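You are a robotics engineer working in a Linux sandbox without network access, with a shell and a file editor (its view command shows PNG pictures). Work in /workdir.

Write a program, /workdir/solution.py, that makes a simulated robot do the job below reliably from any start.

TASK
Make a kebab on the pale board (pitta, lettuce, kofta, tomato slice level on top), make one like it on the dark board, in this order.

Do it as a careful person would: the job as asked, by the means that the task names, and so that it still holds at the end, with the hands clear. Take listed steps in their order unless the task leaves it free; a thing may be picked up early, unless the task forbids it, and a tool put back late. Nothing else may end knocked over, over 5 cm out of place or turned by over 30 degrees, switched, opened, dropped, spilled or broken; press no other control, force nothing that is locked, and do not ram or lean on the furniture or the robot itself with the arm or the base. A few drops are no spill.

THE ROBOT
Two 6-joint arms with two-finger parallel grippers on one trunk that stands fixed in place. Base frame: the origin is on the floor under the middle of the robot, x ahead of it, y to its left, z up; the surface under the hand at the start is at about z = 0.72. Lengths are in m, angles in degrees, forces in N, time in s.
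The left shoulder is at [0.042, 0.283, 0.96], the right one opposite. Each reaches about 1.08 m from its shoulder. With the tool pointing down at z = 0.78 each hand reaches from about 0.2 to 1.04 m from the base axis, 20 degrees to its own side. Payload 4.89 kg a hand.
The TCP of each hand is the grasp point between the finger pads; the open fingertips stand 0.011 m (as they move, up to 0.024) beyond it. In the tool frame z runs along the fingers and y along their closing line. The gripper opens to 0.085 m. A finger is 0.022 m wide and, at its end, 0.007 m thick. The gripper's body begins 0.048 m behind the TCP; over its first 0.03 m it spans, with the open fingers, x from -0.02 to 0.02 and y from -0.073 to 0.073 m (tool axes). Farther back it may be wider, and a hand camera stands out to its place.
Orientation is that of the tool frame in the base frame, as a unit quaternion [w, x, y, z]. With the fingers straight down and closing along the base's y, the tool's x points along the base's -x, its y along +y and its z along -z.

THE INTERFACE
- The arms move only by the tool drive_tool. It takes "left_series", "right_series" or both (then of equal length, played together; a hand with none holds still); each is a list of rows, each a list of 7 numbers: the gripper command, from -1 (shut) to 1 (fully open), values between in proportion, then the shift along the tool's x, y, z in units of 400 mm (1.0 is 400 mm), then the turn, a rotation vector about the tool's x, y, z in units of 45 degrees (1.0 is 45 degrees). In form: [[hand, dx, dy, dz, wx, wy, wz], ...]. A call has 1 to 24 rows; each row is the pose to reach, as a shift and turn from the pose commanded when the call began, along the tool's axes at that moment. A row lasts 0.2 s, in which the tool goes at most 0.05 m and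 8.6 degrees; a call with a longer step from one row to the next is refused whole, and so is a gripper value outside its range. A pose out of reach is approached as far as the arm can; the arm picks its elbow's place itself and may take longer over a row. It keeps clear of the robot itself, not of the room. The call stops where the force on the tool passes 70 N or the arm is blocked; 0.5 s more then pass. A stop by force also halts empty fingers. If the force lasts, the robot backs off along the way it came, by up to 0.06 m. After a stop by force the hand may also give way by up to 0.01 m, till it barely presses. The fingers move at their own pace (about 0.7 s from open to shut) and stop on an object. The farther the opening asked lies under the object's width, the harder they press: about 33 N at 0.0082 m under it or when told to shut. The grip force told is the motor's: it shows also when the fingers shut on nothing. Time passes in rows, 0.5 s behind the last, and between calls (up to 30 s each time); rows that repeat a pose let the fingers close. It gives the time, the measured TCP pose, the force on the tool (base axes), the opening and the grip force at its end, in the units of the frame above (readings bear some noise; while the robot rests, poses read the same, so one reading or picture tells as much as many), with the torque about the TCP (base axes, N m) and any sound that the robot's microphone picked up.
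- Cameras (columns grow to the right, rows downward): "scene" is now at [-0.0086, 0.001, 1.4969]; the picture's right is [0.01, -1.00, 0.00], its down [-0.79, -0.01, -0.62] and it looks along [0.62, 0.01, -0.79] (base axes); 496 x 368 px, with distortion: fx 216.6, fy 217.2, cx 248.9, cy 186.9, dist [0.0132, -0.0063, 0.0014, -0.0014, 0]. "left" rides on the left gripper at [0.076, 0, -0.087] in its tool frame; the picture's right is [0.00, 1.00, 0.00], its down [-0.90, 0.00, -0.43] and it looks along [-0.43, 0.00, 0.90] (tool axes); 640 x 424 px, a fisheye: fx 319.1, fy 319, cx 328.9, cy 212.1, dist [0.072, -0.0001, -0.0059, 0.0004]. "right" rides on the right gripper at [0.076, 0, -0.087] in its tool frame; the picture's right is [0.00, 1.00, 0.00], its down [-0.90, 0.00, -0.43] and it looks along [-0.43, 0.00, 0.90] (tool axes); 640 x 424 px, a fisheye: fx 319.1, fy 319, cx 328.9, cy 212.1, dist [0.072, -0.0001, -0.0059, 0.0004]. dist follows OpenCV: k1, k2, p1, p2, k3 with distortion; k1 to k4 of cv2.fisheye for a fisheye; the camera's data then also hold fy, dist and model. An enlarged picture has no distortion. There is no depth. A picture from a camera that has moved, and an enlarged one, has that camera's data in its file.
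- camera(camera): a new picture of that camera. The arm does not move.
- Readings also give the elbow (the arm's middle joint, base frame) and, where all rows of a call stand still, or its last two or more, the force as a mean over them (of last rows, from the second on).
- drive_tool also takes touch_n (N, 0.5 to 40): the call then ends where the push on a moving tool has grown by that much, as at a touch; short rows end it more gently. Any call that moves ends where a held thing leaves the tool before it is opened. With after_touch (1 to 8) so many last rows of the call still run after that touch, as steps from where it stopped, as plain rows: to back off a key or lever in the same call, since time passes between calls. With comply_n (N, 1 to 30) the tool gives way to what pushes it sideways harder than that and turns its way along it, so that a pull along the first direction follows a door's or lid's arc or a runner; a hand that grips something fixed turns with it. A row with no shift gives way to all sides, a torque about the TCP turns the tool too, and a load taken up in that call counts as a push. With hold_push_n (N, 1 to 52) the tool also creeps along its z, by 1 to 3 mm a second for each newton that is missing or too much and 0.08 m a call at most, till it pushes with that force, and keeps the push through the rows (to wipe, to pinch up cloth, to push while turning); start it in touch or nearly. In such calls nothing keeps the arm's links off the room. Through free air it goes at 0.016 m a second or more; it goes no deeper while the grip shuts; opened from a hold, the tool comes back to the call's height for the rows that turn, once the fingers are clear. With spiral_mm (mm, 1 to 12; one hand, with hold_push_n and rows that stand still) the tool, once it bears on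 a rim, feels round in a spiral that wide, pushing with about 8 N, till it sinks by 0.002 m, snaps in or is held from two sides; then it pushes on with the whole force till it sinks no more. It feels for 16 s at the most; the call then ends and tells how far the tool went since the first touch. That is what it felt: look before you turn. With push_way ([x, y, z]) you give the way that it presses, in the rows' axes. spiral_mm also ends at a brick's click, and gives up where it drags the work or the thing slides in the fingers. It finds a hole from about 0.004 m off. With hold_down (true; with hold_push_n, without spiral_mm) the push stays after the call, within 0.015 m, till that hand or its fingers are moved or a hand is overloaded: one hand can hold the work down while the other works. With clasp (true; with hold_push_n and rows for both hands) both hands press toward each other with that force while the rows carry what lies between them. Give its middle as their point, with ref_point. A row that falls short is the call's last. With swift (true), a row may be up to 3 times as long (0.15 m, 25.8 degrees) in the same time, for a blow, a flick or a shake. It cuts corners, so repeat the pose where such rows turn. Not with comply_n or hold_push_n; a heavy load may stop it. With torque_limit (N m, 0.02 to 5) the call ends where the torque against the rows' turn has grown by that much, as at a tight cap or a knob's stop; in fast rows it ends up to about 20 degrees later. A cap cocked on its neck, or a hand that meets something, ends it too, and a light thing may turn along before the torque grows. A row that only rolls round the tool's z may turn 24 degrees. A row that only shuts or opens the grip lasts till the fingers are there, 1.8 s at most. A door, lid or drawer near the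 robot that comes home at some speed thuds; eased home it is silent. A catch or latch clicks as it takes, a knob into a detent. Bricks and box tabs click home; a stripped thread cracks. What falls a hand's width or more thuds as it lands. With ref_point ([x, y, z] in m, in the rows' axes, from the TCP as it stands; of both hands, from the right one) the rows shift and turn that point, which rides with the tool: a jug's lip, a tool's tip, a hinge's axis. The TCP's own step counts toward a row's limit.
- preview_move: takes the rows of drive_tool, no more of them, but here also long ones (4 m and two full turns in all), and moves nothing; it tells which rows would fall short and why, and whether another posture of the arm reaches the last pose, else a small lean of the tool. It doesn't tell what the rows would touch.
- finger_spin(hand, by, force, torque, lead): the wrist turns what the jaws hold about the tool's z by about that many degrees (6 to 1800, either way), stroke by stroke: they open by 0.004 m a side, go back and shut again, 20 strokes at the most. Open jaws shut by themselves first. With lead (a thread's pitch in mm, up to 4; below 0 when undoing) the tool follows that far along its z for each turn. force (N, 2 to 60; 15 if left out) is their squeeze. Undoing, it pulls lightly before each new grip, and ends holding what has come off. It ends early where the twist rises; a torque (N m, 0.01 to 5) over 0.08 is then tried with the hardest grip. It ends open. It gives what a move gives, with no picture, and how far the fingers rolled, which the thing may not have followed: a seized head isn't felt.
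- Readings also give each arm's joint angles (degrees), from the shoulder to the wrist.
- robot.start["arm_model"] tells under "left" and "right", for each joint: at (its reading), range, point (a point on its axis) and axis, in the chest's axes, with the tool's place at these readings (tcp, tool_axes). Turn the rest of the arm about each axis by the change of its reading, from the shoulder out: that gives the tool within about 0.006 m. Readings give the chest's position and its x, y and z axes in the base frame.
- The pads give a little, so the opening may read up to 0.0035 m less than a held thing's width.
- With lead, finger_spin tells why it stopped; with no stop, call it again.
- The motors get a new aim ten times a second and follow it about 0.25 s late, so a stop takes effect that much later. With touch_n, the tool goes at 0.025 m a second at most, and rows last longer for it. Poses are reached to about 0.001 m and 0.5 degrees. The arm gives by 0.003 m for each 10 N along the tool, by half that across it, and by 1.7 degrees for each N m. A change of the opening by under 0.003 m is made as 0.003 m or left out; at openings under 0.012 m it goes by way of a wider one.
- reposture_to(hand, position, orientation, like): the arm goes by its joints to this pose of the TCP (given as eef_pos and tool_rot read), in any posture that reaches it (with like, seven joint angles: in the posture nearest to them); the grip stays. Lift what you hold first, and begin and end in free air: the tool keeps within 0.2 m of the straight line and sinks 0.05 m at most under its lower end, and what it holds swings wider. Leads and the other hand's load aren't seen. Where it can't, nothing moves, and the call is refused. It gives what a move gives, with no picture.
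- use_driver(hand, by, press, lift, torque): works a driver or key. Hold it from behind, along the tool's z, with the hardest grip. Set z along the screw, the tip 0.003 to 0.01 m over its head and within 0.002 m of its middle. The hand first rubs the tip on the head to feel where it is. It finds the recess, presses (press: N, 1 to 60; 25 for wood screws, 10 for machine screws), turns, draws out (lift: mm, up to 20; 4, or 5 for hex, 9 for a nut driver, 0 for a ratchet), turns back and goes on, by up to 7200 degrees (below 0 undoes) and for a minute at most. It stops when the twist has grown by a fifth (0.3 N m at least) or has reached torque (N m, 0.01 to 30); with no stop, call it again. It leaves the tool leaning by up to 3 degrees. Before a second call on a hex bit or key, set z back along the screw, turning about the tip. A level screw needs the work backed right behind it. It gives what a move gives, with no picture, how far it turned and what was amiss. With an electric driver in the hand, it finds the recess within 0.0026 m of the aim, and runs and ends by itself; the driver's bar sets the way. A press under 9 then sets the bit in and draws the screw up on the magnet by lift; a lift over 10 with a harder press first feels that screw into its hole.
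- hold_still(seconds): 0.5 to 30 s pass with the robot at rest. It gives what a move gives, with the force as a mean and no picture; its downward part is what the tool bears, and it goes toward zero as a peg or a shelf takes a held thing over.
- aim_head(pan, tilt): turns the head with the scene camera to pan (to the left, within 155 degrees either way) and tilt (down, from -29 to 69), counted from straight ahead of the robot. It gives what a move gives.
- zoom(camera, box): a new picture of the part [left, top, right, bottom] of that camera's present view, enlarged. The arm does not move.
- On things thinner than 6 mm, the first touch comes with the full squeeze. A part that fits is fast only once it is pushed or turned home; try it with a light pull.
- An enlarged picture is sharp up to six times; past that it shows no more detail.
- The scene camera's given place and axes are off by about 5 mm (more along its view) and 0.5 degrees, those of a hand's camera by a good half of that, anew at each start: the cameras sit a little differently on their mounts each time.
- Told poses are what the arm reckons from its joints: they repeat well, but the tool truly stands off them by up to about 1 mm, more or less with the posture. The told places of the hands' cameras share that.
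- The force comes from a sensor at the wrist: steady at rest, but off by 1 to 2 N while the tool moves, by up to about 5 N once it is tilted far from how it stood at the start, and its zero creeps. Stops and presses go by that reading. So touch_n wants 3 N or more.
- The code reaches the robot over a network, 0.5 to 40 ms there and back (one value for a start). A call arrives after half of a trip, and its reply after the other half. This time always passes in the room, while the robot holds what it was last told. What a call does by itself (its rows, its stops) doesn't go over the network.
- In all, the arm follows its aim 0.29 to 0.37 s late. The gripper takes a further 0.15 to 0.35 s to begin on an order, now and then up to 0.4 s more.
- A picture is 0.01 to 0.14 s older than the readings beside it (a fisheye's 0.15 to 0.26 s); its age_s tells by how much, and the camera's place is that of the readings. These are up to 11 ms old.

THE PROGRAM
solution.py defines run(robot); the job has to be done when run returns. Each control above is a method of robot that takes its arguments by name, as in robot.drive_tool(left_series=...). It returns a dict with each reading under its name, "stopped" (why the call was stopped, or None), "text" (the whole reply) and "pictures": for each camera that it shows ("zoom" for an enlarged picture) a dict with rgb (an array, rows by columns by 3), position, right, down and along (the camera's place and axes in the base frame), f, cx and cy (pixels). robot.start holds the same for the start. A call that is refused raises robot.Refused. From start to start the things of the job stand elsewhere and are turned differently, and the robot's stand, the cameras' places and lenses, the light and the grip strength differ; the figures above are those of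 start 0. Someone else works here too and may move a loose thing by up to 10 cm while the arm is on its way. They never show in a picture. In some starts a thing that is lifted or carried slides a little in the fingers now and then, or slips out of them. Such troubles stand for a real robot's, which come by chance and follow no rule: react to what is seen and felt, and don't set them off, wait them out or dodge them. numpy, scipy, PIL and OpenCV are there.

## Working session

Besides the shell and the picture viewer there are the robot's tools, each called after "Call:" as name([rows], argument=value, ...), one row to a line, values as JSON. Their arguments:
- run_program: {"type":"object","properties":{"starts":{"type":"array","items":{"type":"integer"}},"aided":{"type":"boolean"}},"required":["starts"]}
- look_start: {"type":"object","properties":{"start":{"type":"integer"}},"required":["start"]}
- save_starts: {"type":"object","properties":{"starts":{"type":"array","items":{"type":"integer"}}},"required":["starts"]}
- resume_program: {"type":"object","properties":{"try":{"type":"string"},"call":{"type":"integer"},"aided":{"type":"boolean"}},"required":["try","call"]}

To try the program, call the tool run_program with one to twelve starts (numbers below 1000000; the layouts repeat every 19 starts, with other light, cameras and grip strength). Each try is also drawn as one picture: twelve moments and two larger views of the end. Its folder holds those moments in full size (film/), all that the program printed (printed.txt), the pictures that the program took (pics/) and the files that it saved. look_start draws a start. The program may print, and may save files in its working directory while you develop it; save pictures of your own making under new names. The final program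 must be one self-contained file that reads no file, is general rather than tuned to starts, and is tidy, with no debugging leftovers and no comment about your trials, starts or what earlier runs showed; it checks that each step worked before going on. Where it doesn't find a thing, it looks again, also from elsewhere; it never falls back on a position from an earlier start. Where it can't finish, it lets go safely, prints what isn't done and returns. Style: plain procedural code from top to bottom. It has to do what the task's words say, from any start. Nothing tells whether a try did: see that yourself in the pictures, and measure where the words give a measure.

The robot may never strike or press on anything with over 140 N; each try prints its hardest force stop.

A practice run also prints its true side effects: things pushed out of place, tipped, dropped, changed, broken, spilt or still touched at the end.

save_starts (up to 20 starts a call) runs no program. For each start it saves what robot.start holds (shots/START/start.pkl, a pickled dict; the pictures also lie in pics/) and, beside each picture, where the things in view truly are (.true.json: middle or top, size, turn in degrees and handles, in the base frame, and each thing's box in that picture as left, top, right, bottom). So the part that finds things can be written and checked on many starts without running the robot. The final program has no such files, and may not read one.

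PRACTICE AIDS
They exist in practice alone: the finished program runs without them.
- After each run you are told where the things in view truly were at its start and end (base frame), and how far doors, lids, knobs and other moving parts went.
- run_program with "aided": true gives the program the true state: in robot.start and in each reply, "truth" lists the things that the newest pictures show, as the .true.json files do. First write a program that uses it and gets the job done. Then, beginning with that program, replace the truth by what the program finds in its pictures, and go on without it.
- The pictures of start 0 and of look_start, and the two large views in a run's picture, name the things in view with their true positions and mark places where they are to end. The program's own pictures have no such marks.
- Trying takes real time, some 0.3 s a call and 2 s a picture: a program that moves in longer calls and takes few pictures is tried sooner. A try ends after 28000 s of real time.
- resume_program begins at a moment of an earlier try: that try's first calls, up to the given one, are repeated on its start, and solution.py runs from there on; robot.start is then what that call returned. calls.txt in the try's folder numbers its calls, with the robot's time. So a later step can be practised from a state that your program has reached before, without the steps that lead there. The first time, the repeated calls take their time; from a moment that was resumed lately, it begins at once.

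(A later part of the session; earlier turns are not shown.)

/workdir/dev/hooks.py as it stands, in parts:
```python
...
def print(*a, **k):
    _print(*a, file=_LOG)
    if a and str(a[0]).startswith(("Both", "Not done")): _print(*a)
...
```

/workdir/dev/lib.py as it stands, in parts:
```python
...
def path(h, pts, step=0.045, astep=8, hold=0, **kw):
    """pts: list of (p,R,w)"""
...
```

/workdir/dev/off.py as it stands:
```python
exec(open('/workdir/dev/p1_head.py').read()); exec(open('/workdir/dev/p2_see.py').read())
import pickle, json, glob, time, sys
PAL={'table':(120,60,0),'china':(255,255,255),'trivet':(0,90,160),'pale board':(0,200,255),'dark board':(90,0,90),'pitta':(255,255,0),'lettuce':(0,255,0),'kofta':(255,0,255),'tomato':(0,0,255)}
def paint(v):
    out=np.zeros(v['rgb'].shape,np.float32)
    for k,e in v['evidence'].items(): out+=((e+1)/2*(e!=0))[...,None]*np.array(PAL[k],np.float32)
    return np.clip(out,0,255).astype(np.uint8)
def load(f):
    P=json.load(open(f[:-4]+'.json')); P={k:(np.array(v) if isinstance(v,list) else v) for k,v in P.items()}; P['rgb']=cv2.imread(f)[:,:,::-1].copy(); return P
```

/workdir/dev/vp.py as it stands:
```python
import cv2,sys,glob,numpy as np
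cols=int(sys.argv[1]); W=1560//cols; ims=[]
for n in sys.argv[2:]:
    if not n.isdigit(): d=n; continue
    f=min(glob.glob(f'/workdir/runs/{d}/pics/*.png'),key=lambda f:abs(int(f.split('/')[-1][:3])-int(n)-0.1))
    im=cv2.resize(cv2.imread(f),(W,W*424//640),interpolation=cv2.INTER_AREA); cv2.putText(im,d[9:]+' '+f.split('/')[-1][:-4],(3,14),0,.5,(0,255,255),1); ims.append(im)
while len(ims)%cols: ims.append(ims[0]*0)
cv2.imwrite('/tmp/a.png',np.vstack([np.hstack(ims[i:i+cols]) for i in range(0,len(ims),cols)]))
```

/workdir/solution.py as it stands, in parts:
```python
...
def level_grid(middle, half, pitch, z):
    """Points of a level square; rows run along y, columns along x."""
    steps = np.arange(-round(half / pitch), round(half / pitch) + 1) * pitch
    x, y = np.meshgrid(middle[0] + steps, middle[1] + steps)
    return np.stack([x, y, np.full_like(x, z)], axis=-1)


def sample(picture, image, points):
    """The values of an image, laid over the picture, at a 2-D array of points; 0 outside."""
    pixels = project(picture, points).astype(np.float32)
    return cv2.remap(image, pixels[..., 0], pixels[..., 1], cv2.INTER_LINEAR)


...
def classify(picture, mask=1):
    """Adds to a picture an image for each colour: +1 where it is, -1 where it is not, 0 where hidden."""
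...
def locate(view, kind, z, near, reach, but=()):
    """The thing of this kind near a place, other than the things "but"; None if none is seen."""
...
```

View /tmp/a.png

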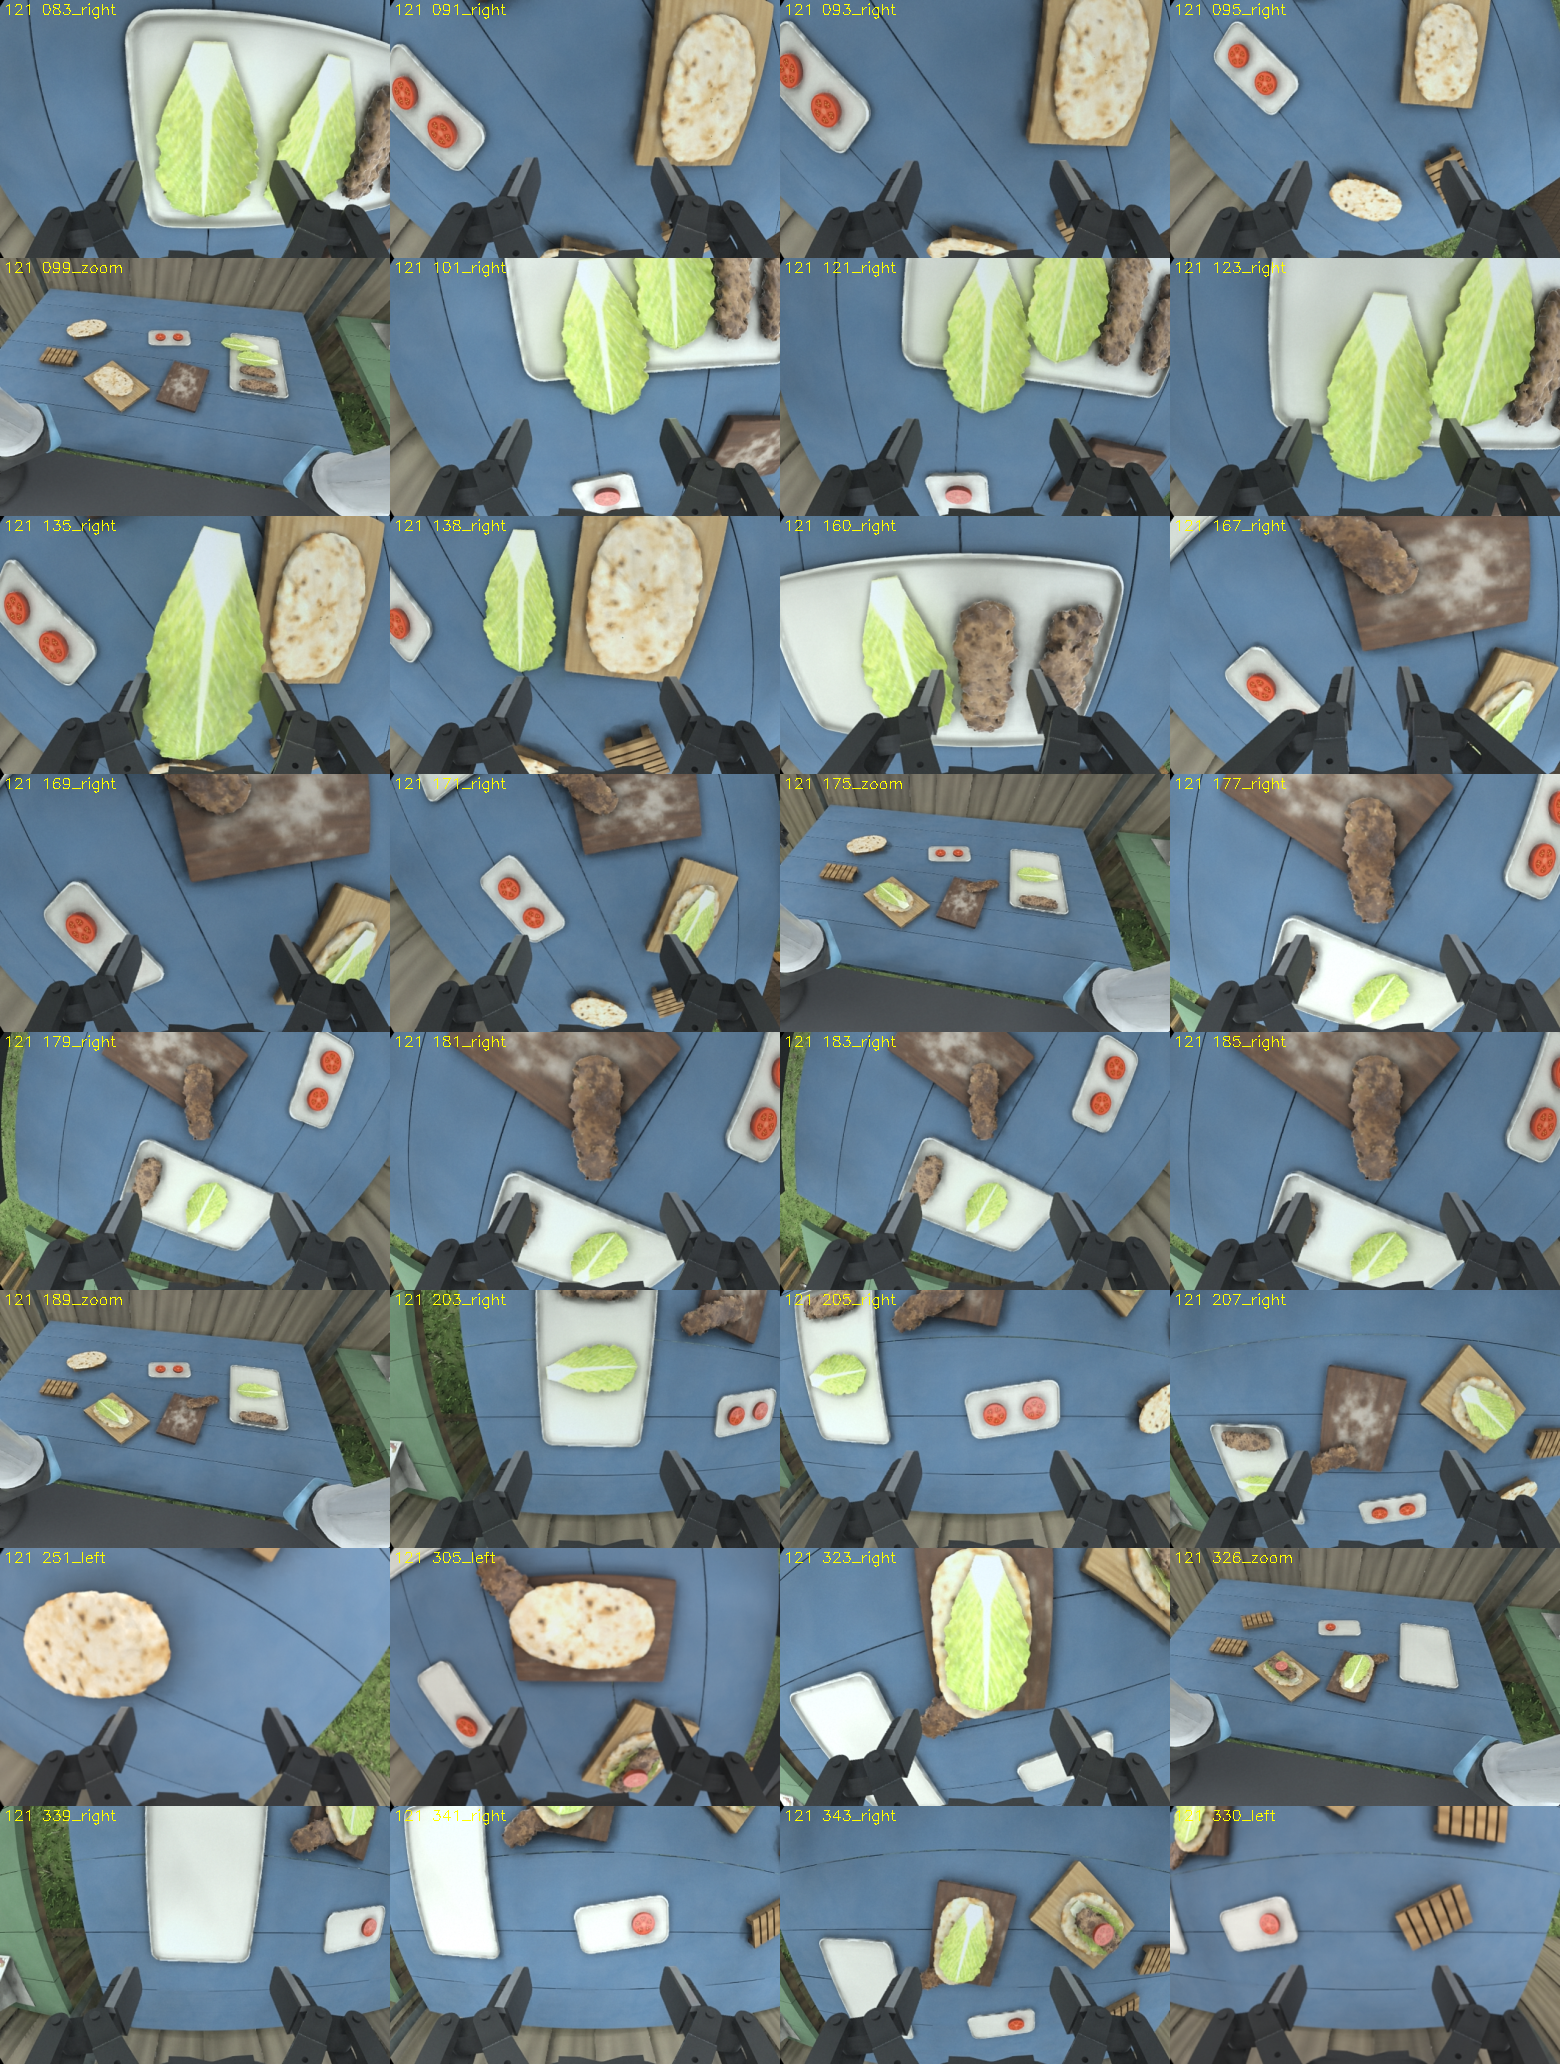

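```bash
cd /workdir/dev; for s in 118 122; do ls ../runs/099_start$s/pics | grep png | sed 's/.png//' | tr '\n' ' '; echo; echo; done; grep -c preview ../runs/099_start118/calls.txt; ls; cat xl2.py; cat hooks.py; cat build.sh
```

```text
000_left 000_right 000_scene 004_scene 005_zoom 007_left 010_left 026_left 063_left 066_left 070_right 072_right 079_right 086_right 089_right 091_right 098_right 105_right 109_left 111_left 118_left 127_right 130_left 132_left 249_left 279_left 282_left 288_left 292_right 294_right 300_right 302_right 309_right 315_right 317_right 320_right 326_right 328_right 330_right 332_right 339_right 345_right 349_left 351_left 357_left 365_right 367_right 369_right 

000_left 000_right 000_scene 004_scene 005_zoom 008_left 010_left 029_left 065_left 068_left 072_right 074_right 081_right 083_right 090_right 093_right 100_right 102_right 104_right 112_right 118_right 121_right 123_right 130_right 136_right 140_left 142_left 158_left 190_left 193_left 196_left 227_left 230_left 233_left 264_left 267_left 270_left 300_left 308_left 317_left 326_left 349_left 352_left 355_left 377_left 380_left 383_left 405_left 409_left 412_left 434_left 440_left 442_left 445_right 447_right 454_right 460_right 462_right 464_right 470_right 476_right 480_left 482_left 488_left 495_right 497_right 499_right 

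110
bf.py
bt.py
build.sh
cal.py
cl.py
cl2.py
colours.py
cs.py
cs2.py
e1.py
e10.py
e11.py
e12.py
e13.py
e14.py
e15.py
e16.py
e17.py
e18.py
e19.py
e2.py
e20.py
e21.py
e22.py
e23.py
e24.py
e25.py
e26.py
e27.py
e28.py
e29.py
e3.py
e30.py
e31.py
e32.py
e33.py
e34.py
e35.py
e36.py
e37.py
e38.py
e39.py
e4.py
e40.py
e41.py
e42.py
e5.py
e6.py
e7.py
e8.py
e9.py
ed.py
fb.py
fin.py
fing.py
fl.py
fr.py
gq.py
hk.py
hooks.py
hz.py
kf.py
lg.sh
lib.py
mk.sh
mont.py
mv.py
off.py
outl.py
p1_head.py
p2_see.py
p3_move.py
p4_task.py
plib.py
po.py
pp.py
pv.py
rg.sh
rimtest.py
rimtest2.py
ro.py
sm.py
t1.py
t2.py
top.py
v1
v10
v2
v3
v4
v5
v6
v7
v8
v9
va.py
vp.py
vr.py
vv.py
x.py
xl2.py
xlib.py
zz.py

def mkcell(robot):
    start = robot.start; _note(start); R = _Robot(robot)
    cell = {"robot": R, "reading": start, "axis": {}, "pose": {}, "frame": {}, "mount": {}, "stock": {"pitta": []}, "stacks": {}}
    for hand in PARKED:
        cell["pose"][hand] = upright((0, 0), 0, 0, max(0.003, start[hand + "_width"])); adopt_reading(cell, hand)
        cell["axis"][hand] = np.array([0.06, 0.42 if hand == "left" else -0.42]); cell["mount"][hand] = np.zeros(3)
    return cell
def pit(cell, hand, xy):
    T = cell["robot"].camera(camera=hand)["truth"]; T = T["things"] if isinstance(T, dict) else T
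    t = min([t for t in T if t["name"] == "warm pitta"], key=lambda t: distance(t["centre"][:2], xy), default=None)
    return t and (t["centre"], t["top_z"])


# ================= development hooks =================
import time as _time, pickle as _pickle
_D = {"truth": [], "n": 0, "t": 0}
_K = {'warm pitta': 'pitta', 'cos lettuce leaf': 'lettuce', 'lamb kofta': 'kofta', 'tomato slice': 'tomato'}
np.set_printoptions(precision=4, suppress=True, linewidth=200)
_print = print
_LOG = open("log.txt", "w", buffering=1)
def print(*a, **k):
    _print(*a, file=_LOG)
    if a and str(a[0]).startswith(("Both", "Not done")): _print(*a)
def _note(r):
    T = r.get("truth")
    if isinstance(T, dict): T = T.get("things")
    if not T: return
    _D["now"] = T
    old = _D["truth"]
    for t in T:
        same = [o for o in old if o["name"] == t["name"]]
        o = min(same, key=lambda o: distance(o["centre"], t["centre"])) if same else None
        if o is None or distance(o["centre"], t["centre"]) > 0.004:
            print(f"      TRUTH t={r.get('t')} {t['name']} {t['centre']} yaw {t.get('yaw')} tilt {t.get('tilt')} top {t.get('top_z')}" + (f" corners {t['corners']}" if 'corners' in t and o else ""))
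            old.append(t)
class _Robot:
    def __init__(s, robot): s._r = robot; s.start = robot.start; s.Refused = robot.Refused
    def __getattr__(s, name):
        def call(**kw):
            r = getattr(s._r, name)(**kw); _D["n"] += 1; _D["t"] = r.get("t", _D["t"])
            if name == "drive_tool":
                h = "left" if "left_series" in kw else "right"
                print(f"  #{_D['n']} t={r['t']} {h[0]} rows {len(kw[h+'_series'])} p {r[h+'_eef_pos']} F {r[h+'_force']} w {r[h+'_width']} gf {r[h+'_grip_force']}", {k: v for k, v in kw.items() if 'series' not in k} or "", "STOP " + r["stopped"][:110] if r["stopped"] else "", "SOUND " + str(r.get("sound")) if r.get("sound") else "")
            elif name == "preview_move":
                _D["n"] += 0
                if "would fall short" in r["text"]: print(f"  #{_D['n']} preview", r["text"][:160].replace("\n", " "))
            else:
                print(f"  #{_D['n']} t={r.get('t')} {name} {kw}")
            _note(r)
            return r
        return call
def _wrap(name, show=None):
    f = globals()[name]
    def g(*a, **k):
        r = f(*a, **k)
        print(f" {name}:", show(a, r) if show else r)
        return r
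    globals()[name] = g
def _thing(a, r):
    if r and "rim" in r: return f"HEAP {r['xy']} area {r['area']:.4f}"
    if r is None: return "None"
    s = f"{r['kind']} {r['xy']} yaw {r['yaw']:.0f} z {r['z']:.4f} fit {r['fit']:.2f}"
    T = [t for t in _D.get("now", []) if _K.get(t["name"], t["name"]) == r["kind"]]
    if T:
        t = min(T, key=lambda t: distance(t["centre"][:2], r["xy"]))
        s += f" | err {((r['xy'] - t['centre'][:2]) * 1000).round(1)} true z {t['centre'][2]} yaw {t.get('yaw')}"
    return s
_wrap("choose_grip", lambda a, r: {k: np.round(v, 3).tolist() for k, v in r.items() if k != "pads"})
_classify = classify
def classify(picture, mask=1):
    _D["k"] = _D.get("k", 0) + 1
    _pickle.dump({"picture": {k: v for k, v in picture.items() if k != "rgb"}, "png": cv2.imencode(".png", picture["rgb"])[1], "mask": None if np.isscalar(mask) else np.packbits(mask), "truth": _D.get("now"), "n": _D["n"]}, open(f"view{_D['n']:03d}.pkl", "wb"))
    return _classify(picture, mask)
for _n in ("spot", "inspect", "search", "pick_filling", "slid"): _wrap(_n, _thing)
for _n in ("measure_rim", "find_overhang", "plan_drape", "choose_hand", "lies_right", "add_layer", "mount_error", "scoop_pitta", "gather_pitta", "hold_down", "leave_pitta", "bread_on_fingers", "slide_pitta"): _wrap(_n)
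_wrap("follow_stack", lambda a, r: f"{r} " + _thing(a, a[2][-1]))
_wrap("survey", lambda a, r: "\n   ".join([""] + [_thing(a, t) for v in [*a[0]["stock"].values(), *a[0]["stacks"].values()] for t in v]))
_run = run
def run(robot):
    _note(robot.start); t0 = _time.time()
    _run(_Robot(robot)); print("real", t0, _time.time() - t0, "robot", _D["t"])
_wrap("choose_gather", lambda a, r: r and f"{r['rim']} az {r['azimuth']:.0f}")
_wrap("squeeze"); _wrap("lift_pitta"); _wrap("approach_stack", lambda a, r: r is not None)
_wrap("free_way")
#!/bin/bash
cd /workdir/dev
cat p1_head.py p2_see.py p3_move.py p4_task.py "$@" > /workdir/solution.py
python -m py_compile /workdir/solution.py && wc -l /workdir/solution.py
```

View /tmp/fin.png

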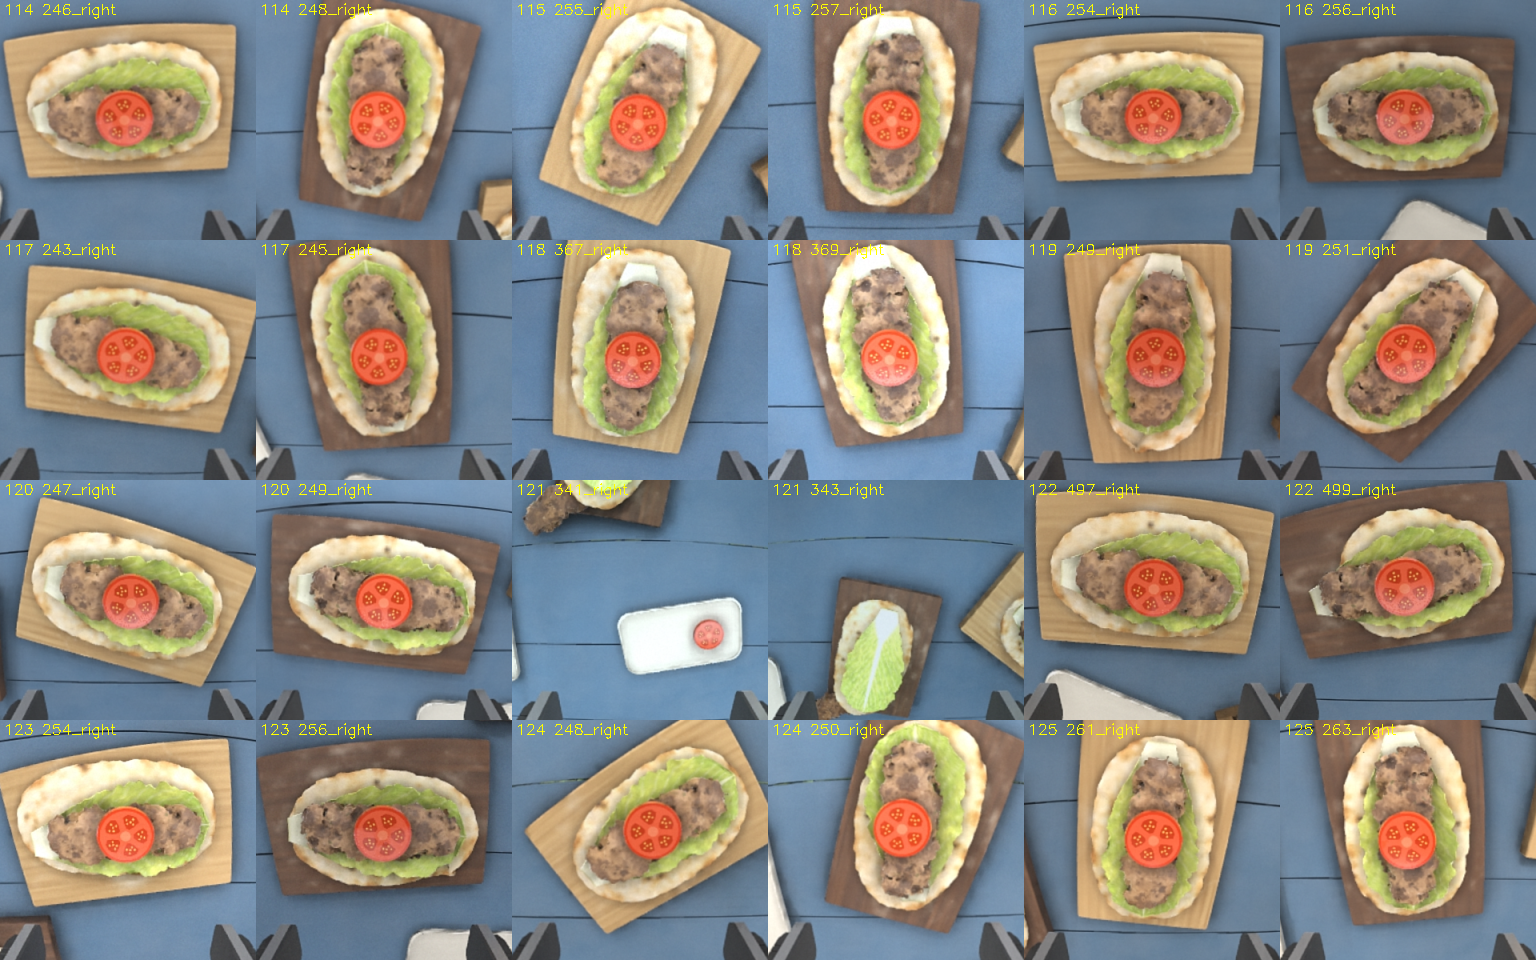

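```bash
cd /workdir/dev; python vp.py 4 099_start122 140 142 158 190 193 196 227 230 233 264 267 270 300 308 317 326 349 352 355 377 380 383 405 409 412 434 440 442 454 499
```

```text
(no output)
```

View /tmp/a.png

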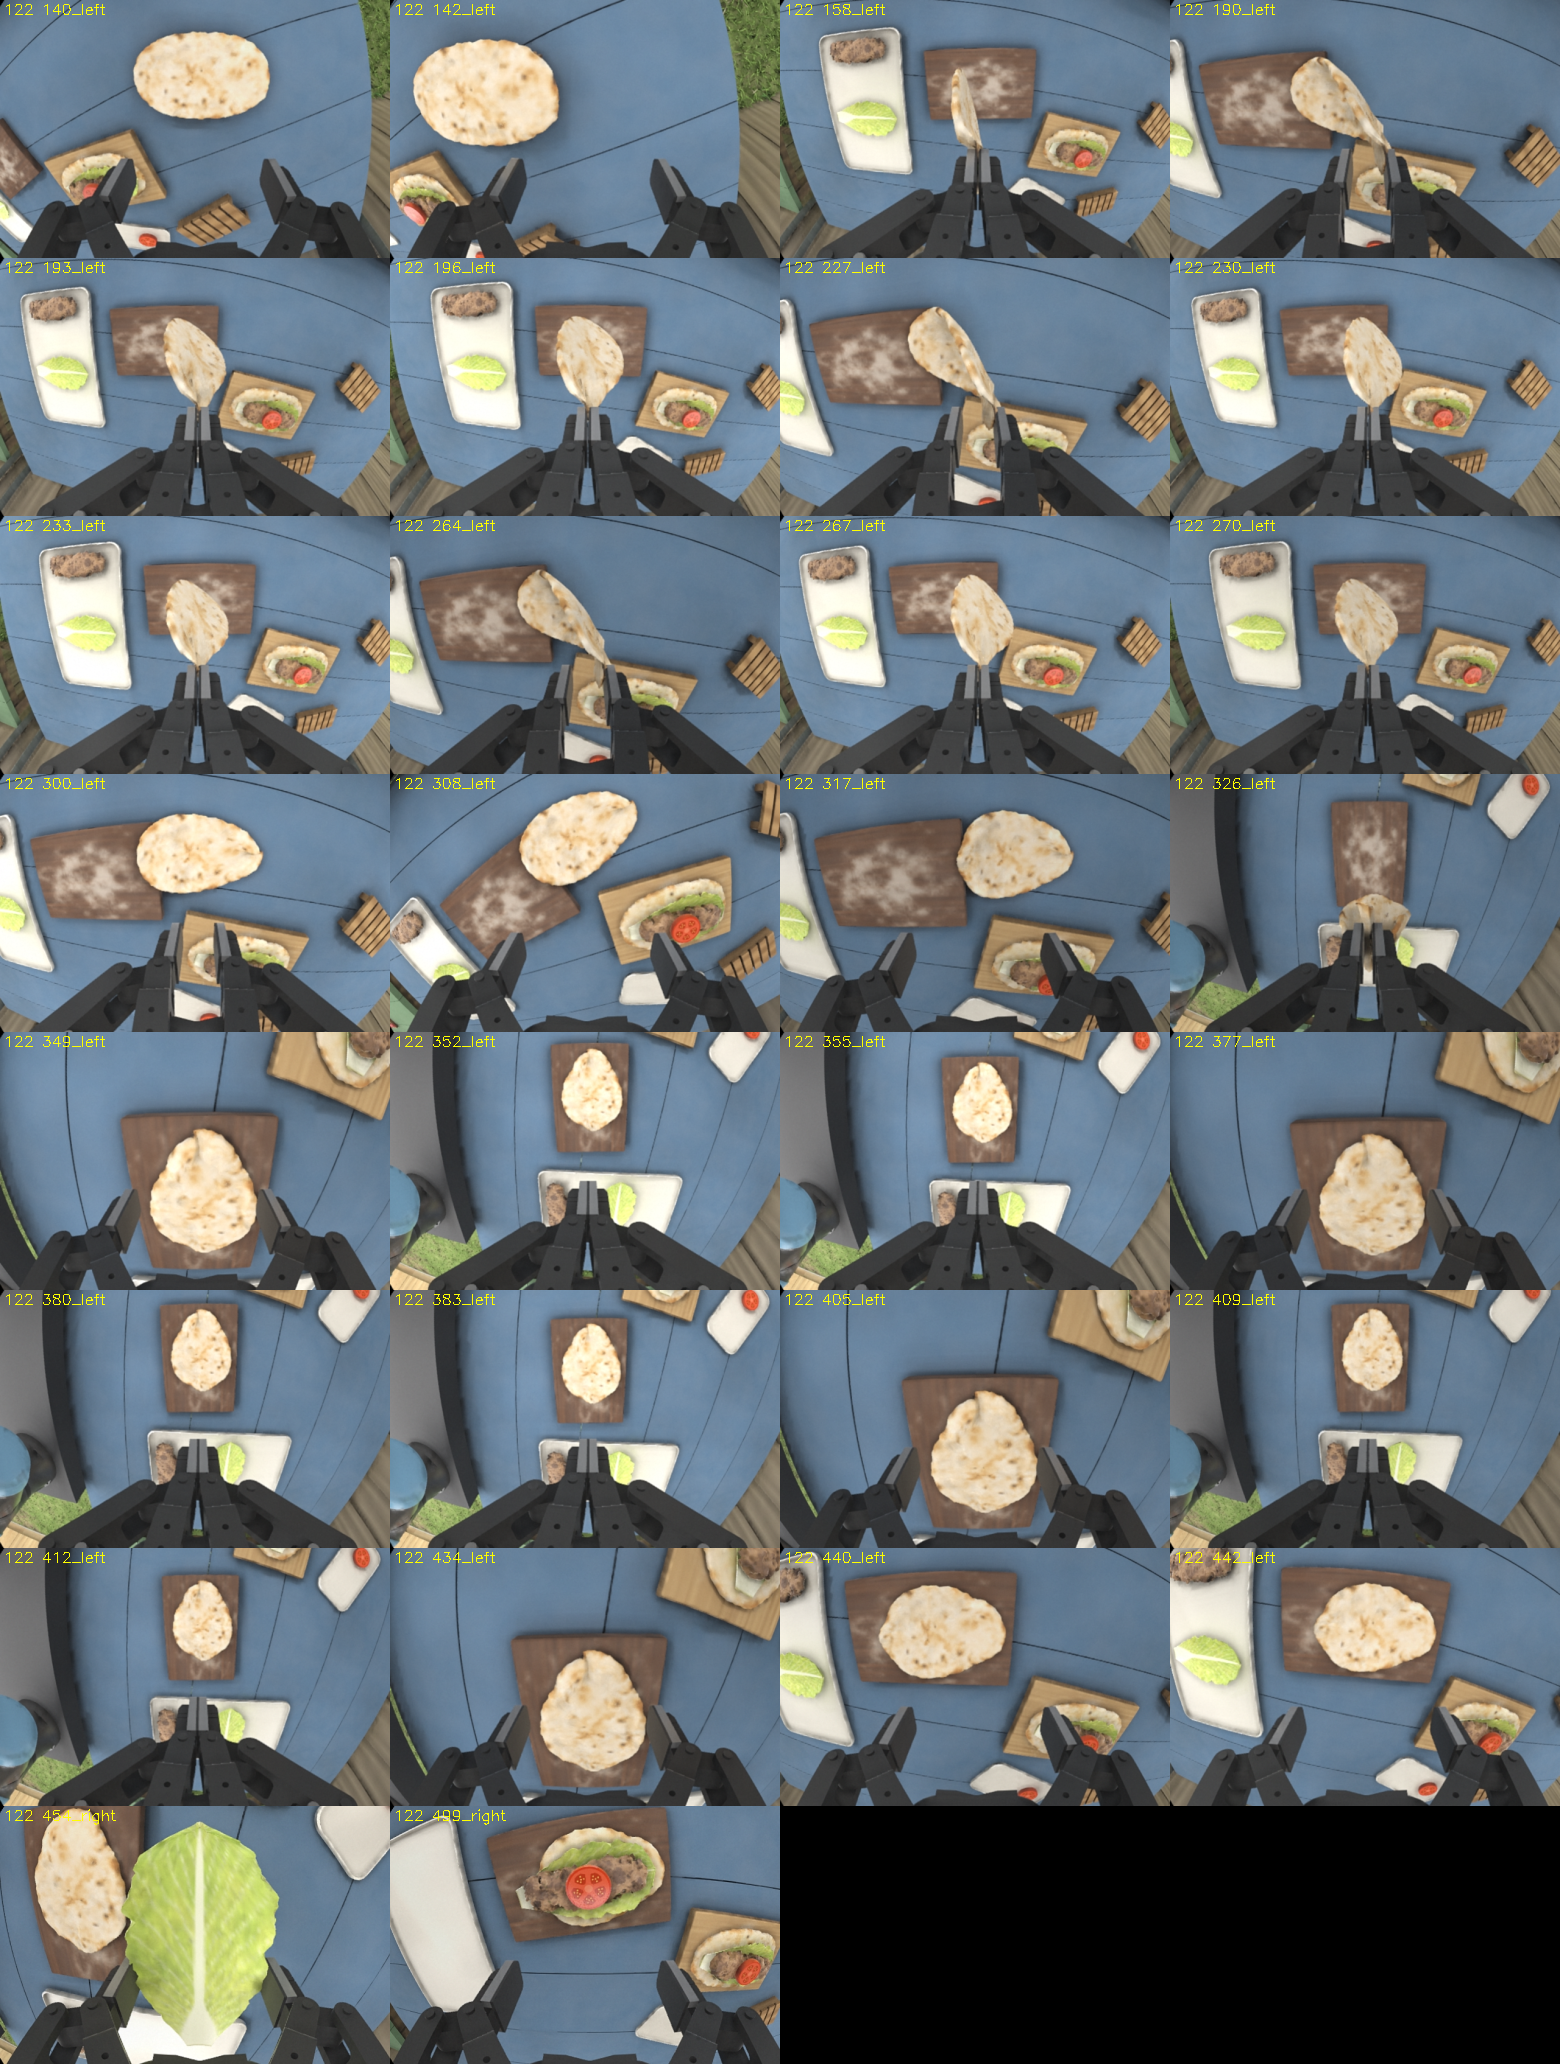

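```bash
cd /workdir/dev; cat ed.py; cat ../runs/099_start121/pics/177_right.json; cat lib.py | head -60; cat kf.py | head -60
```

```text
def sub(f,a,b,n=1):
    s=open(f).read(); assert s.count(a)>=1,(f,a); open(f,'w').write(s.replace(a,b) if n==0 else s.replace(a,b,n))
def between(f,a,b,new):
    s=open(f).read(); i=s.index(a); j=s.index(b,i) if b else len(s); open(f,'w').write(s[:i]+new+s[j:])
{"position": [0.5774, -0.0412, 0.9344], "right": [0.9067, 0.4219, -0.0029], "down": [0.3807, -0.8153, 0.4361], "along": [0.1816, -0.3965, -0.8998], "f": 319.1, "cx": 328.9, "cy": 212.1, "fy": 319.0, "dist": [0.072, -0.0001, -0.0059, 0.0004], "model": "fisheye", "age_s": 0.209}import numpy as np, cv2, json, pickle
from scipy.spatial.transform import Rotation as Rot, Slerp

S = {}
def quat2R(q): return Rot.from_quat([q[1], q[2], q[3], q[0]]).as_matrix()
def R2quat(R):
    q = Rot.from_matrix(R).as_quat(); return [float(q[3]), float(q[0]), float(q[1]), float(q[2])]
DOWN = np.diag([-1., 1., -1.])
def Rz(a): return Rot.from_euler('z', a, degrees=True).as_matrix()
def Ry(a): return Rot.from_euler('y', a, degrees=True).as_matrix()
def Rx(a): return Rot.from_euler('x', a, degrees=True).as_matrix()
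def init(robot):
    S['robot'] = robot; S['last'] = robot.start; S['model'] = robot.start.get('arm_model')
    for h in ('left', 'right'):
        S[h] = dict(p=np.array(robot.start[h + '_eef_pos']), R=quat2R(robot.start[h + '_tool_rot']), w=robot.start[h+'_width'])
        if S[h]['w']>0.08: S[h]['w']=0.085
def meas(h):
    r = S['last']; return np.array(r[h + '_eef_pos']), quat2R(r[h + '_tool_rot'])
def g(w): return float(np.clip(w / 0.085 * 2 - 1, -1, 1))
def info(h, tag=''):
    r = S['last']
    print(tag, 't', r['t'], h, 'p', r[h+'_eef_pos'], 'cmd', np.round(S[h]['p'],4), 'F', r[h+'_force'], 'M', r[h+'_moment'], 'w', r[h+'_width'], 'gf', r[h+'_grip_force'], 'J', r[h+'_joint angles'], 'stop', r['stopped'])
def path(h, pts, step=0.045, astep=8, hold=0, **kw):
    """pts: list of (p,R,w)"""
    s = S[h]; poses = []
    p0, R0, w0 = s['p'], s['R'], s['w']
    for p, R, w in pts:
        p = p0 if p is None else np.array(p, float); R = R0 if R is None else R; w = w0 if w is None else w
        rv = Rot.from_matrix(R0.T @ R).as_rotvec()
        n = max(1, int(np.ceil(max(np.linalg.norm(p - p0) / step, np.degrees(np.linalg.norm(rv)) / astep))))
        for i in range(1, n + 1):
            poses.append((p0 + (p - p0) * i / n, R0 @ Rot.from_rotvec(rv * i / n).as_matrix(), w))
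        p0, R0, w0 = p, R, w
    poses += [poses[-1]] * hold
    for k in range(0, len(poses), 24):
        ch = poses[k:k + 24]
        rows = [[g(w)] + [float(v) for v in s['R'].T @ (p - s['p']) / 0.4] + [float(v) for v in np.degrees(Rot.from_matrix(s['R'].T @ R).as_rotvec()) / 45] for p, R, w in ch]
        r = S['robot'].drive_tool(**{h + '_series': rows}, **kw); S['last'] = r
        s['p'], s['R'], s['w'] = ch[-1]
        if r['stopped']:
            s['p'], s['R'] = meas(h); break
    return r
def move(h, p=None, R=None, w=None, **kw): return path(h, [(p, R, w)], **kw)
def pic(c):
    r = S['robot'].camera(camera=c); S['truth'] = r.get('truth'); return r['pictures'][c]
def zoom(c, box):
    r = S['robot'].zoom(camera=c, box=[int(b) for b in box]); S['truth'] = r.get('truth'); return r['pictures']['zoom']
def project(P, X):
    X = np.atleast_2d(np.array(X, float)) - P['position']
    x, y, z = X @ P['right'], X @ P['down'], X @ P['along']
    fy = P.get('fy', P['f']); d = P.get('dist')
    if P.get('model') == 'fisheye':
        r = np.hypot(x, y) + 1e-12; th = np.arctan2(r, z); t2 = th * th
        k = th * (1 + t2 * (d[0] + t2 * (d[1] + t2 * (d[2] + t2 * d[3])))) / r
        u, v = x * k, y * k
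    else:
        u, v = x / z, y / z
        if d is not None:
            r2 = u * u + v * v; k = 1 + r2 * (d[0] + r2 * (d[1] + r2 * d[4]))
            u, v = u * k + 2 * d[2] * u * v + d[3] * (r2 + 2 * u * u), v * k + d[2] * (r2 + 2 * v * v) + 2 * d[3] * u * v
import re,glob,sys,numpy as np
for kind in ('lettuce','kofta','tomato'):
  o=[]
  for d in sorted(glob.glob('/workdir/runs/'+sys.argv[1])):
    L=open(d+'/log.txt').read().split('\n'); cur=None
    for i,l in enumerate(L):
        if l.startswith(' pick_filling'): cur=l.split()[1]
        if l.startswith(' slid:') and cur==kind:
            G=[(re.search(r'p \[(.*?)\] F \[(.*?)\]',m),'STOP' in m) for m in L[i:i+12]]; G=[g for g in G if g[0]][:3]
            if len(G)==3: o.append(f"{eval(G[1][0][2])[2]-eval(G[0][0][2])[2]:.1f}"+('S' if G[1][1] else '')+f"/{eval(G[2][0][2])[2]-eval(G[0][0][2])[2]:.1f}")
  print(kind,' '.join(o))
```

```bash
cd /workdir/dev; cp ../solution.py v10/solution.py; cat > kd.py <<'E'
import sys,json,cv2,numpy as np,glob
sys.path.insert(0,'/workdir')
import solution as S
def load(f):
    P=json.load(open(f[:-4]+'.json')); P={k:(np.array(v) if k in('position','right','down','along') else v) for k,v in P.items()}
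    P['rgb']=cv2.imread(f)[...,::-1].copy(); return P
if __name__=='__main__':
    ims=[]
    for n in ('175_zoom','177_right','179_right','207_right'):
        P=load('/workdir/runs/099_start121/pics/'+n+'.png'); V=S.classify(P)
        for z in (0.724,0.738):
            S.LEAST_FIT=0
            t=S.locate(V,'kofta',z,np.array([0.59,-0.09]),0.05); print(n,z,t)
        g=S.level_grid((0.56,-0.06),0.13,0.0007,0.748)
        row=[S.sample(V,V['rgb'],g)[...,::-1]]
        for k in ('kofta','dark board','trivet'):
            e=S.sample(V,V['evidence'][k],g); row.append(cv2.cvtColor(((e+1)*127).clip(0,255).astype(np.uint8),cv2.COLOR_GRAY2BGR))
        ims.append(np.hstack(row))
    cv2.imwrite('/tmp/a.png',np.vstack(ims))
E
python kd.py
```

```text
175_zoom 0.724 {'kind': 'kofta', 'xy': array([ 0.609, -0.087]), 'yaw': np.float64(115.0), 'z': 0.724, 'fit': 0.34797385334968567}
175_zoom 0.738 {'kind': 'kofta', 'xy': array([ 0.598, -0.085]), 'yaw': np.float64(115.0), 'z': 0.738, 'fit': 0.34175634384155273}
177_right 0.724 {'kind': 'kofta', 'xy': array([ 0.6 , -0.09]), 'yaw': np.float64(117.0), 'z': 0.724, 'fit': 0.30373963713645935}
177_right 0.738 {'kind': 'kofta', 'xy': array([ 0.597, -0.085]), 'yaw': np.float64(117.0), 'z': 0.738, 'fit': 0.3084242641925812}
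179_right 0.724 {'kind': 'kofta', 'xy': array([ 0.597, -0.09 ]), 'yaw': np.float64(117.0), 'z': 0.724, 'fit': 0.36098819971084595}
179_right 0.738 {'kind': 'kofta', 'xy': array([ 0.596, -0.087]), 'yaw': np.float64(117.0), 'z': 0.738, 'fit': 0.34725645184516907}
207_right 0.724 {'kind': 'kofta', 'xy': array([ 0.601, -0.085]), 'yaw': np.float64(115.0), 'z': 0.724, 'fit': 0.25858235359191895}
207_right 0.738 {'kind': 'kofta', 'xy': array([ 0.59 , -0.081]), 'yaw': np.float64(114.0), 'z': 0.738, 'fit': 0.2466883510351181}
```

View /tmp/a.png

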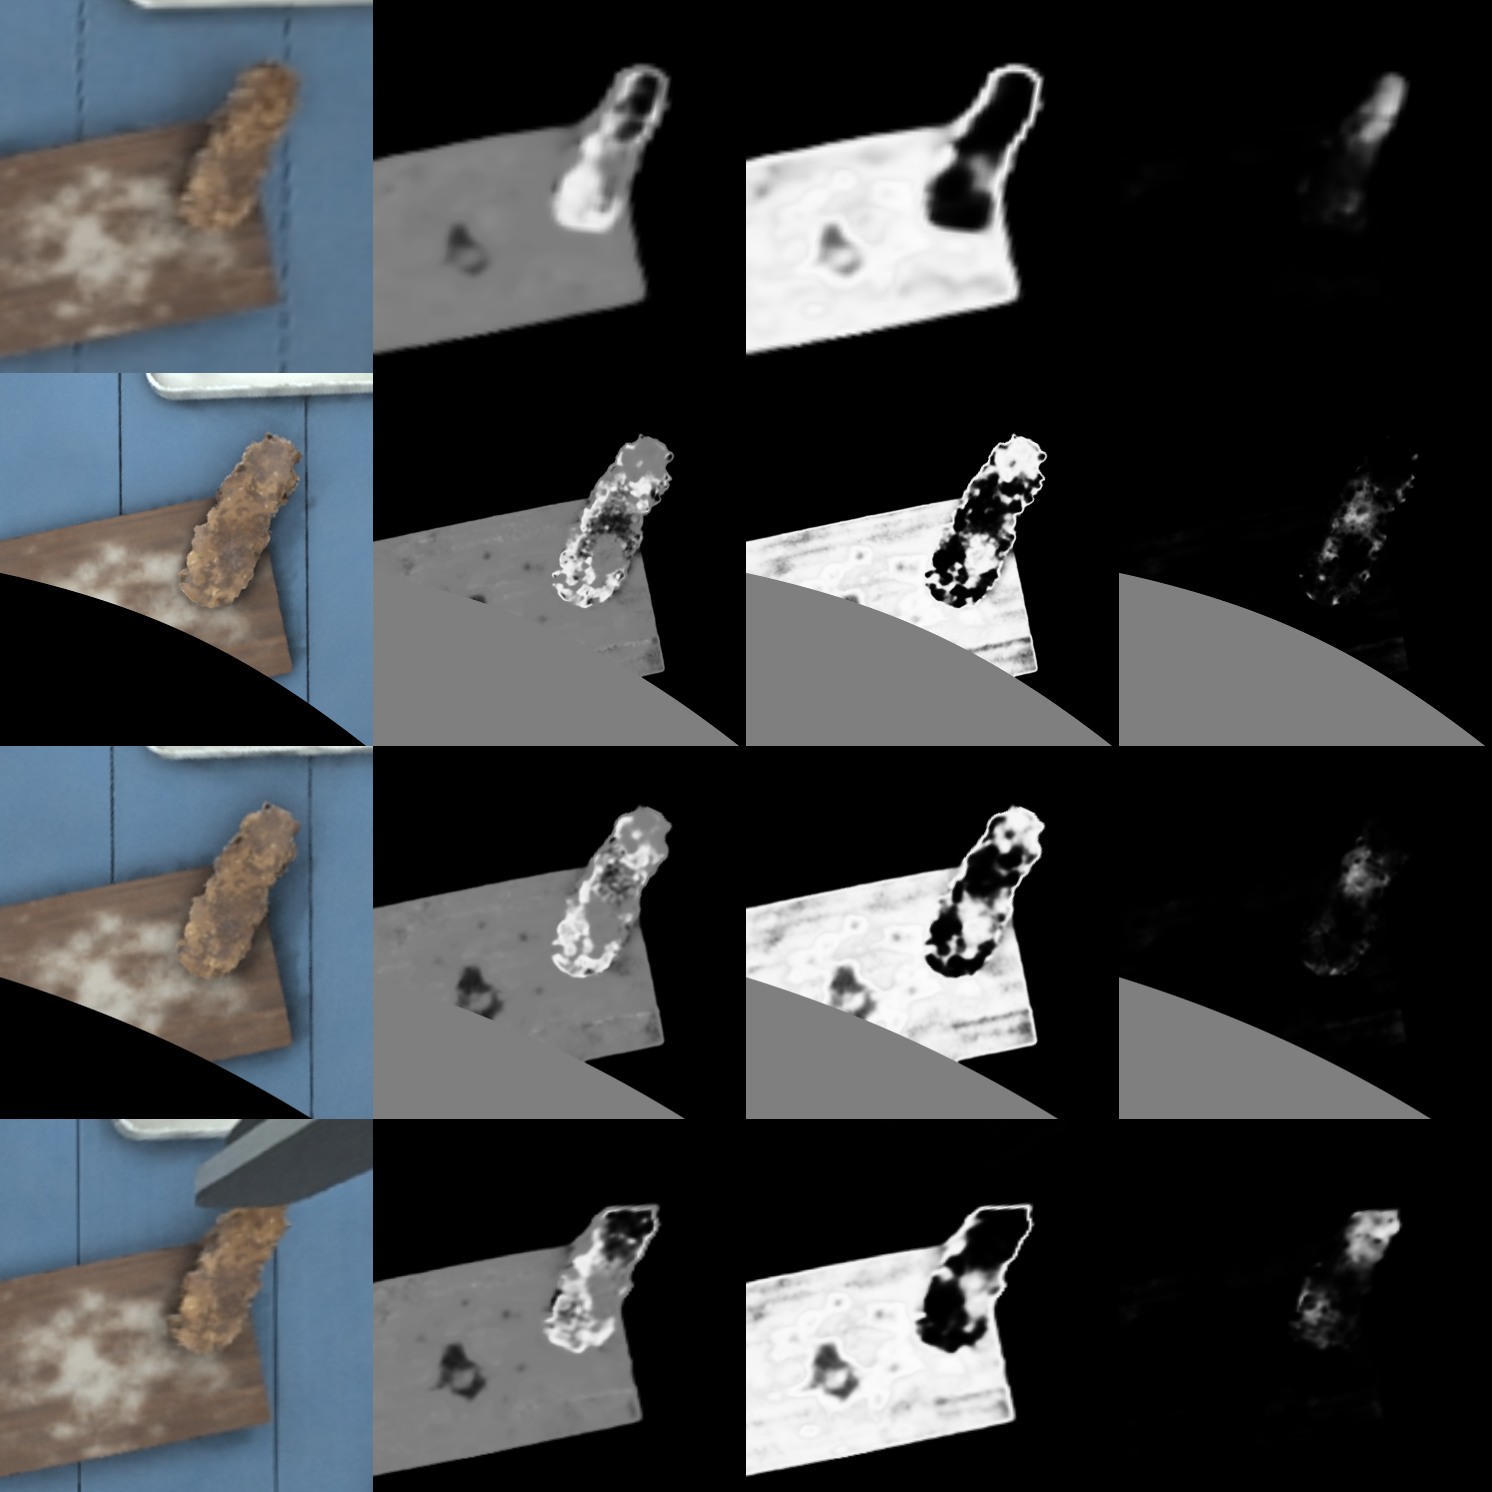

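```bash
cd /workdir/dev; nproc; ls -d ../runs/*/ | wc -l; for b in 0{70..97}; do n=$(ls ../runs/${b}_*/view*.pkl 2>/dev/null | wc -l); d=$(ls -d ../runs/${b}_* | wc -l); echo -n "$b:$d/$n "; done; echo; cat vv.py | head -30; python - <<'E'
import pickle,glob
f=sorted(glob.glob('/workdir/runs/088_*/view*.pkl'))[3]; D=pickle.load(open(f,'rb')); print(f,D.keys(),D['picture'].keys(),D['truth'][:2])
E
```

```text
2
290
070:1/0 071:1/0 072:1/0 073:1/0 074:1/7 075:1/5 076:12/134 077:1/0 078:1/0 079:1/0 080:1/7 081:1/1 082:1/1 083:1/2 084:1/2 085:12/133 086:1/0 087:1/0 088:12/492 089:1/1 090:1/6 091:1/1 092:1/7 093:1/7 094:1/5 095:1/7 096:1/10 097:1/10 
exec(open('/workdir/dev/off.py').read())
import pickle
def loadview(f):
    d=pickle.load(open(f,'rb')); P=dict(d['picture']); P['rgb']=cv2.imdecode(d['png'],1)
    m=1 if d['mask'] is None else np.unpackbits(d['mask'])[:P['rgb'].shape[0]*P['rgb'].shape[1]].reshape(P['rgb'].shape[:2])
    return classify(P,m), d
if __name__=='__main__':
    cols=int(sys.argv[1]); ims=[]; d=None
    for n in sys.argv[2:]:
        if not n.isdigit(): d=n; continue
        v,_=loadview(f'/workdir/runs/{d}/view{int(n):03d}.pkl')
        im=cv2.resize(np.hstack([v['rgb'][...,::-1],paint(v)]),(800,265),interpolation=cv2.INTER_AREA); cv2.putText(im,d+' '+n,(3,14),0,.5,(0,255,255),1); ims.append(im)
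    while len(ims)%cols: ims.append(ims[0]*0)
    cv2.imwrite('/tmp/a.png',np.vstack([np.hstack(ims[i:i+cols]) for i in range(0,len(ims),cols)]))
/workdir/runs/088_start100/view022.pkl dict_keys(['picture', 'png', 'mask', 'truth', 'n']) dict_keys(['position', 'right', 'down', 'along', 'f', 'cx', 'cy', 'fy', 'dist', 'model', 'age_s']) [{'name': 'warm pitta', 'centre': [0.631, 0.16, 0.891], 'corners': [[0.629, 0.207, 0.908], [0.623, 0.206, 0.849], [0.632, 0.11, 0.838], [0.636, 0.111, 0.884]], 'top_z': 1.007}, {'name': 'warm pitta', 'centre': [0.861, 0.327, 0.751], 'corners': [[0.858, 0.409, 0.75], [0.799, 0.375, 0.751], [0.854, 0.249, 0.751], [0.915, 0.263, 0.752]], 'top_z': 0.755}]
```

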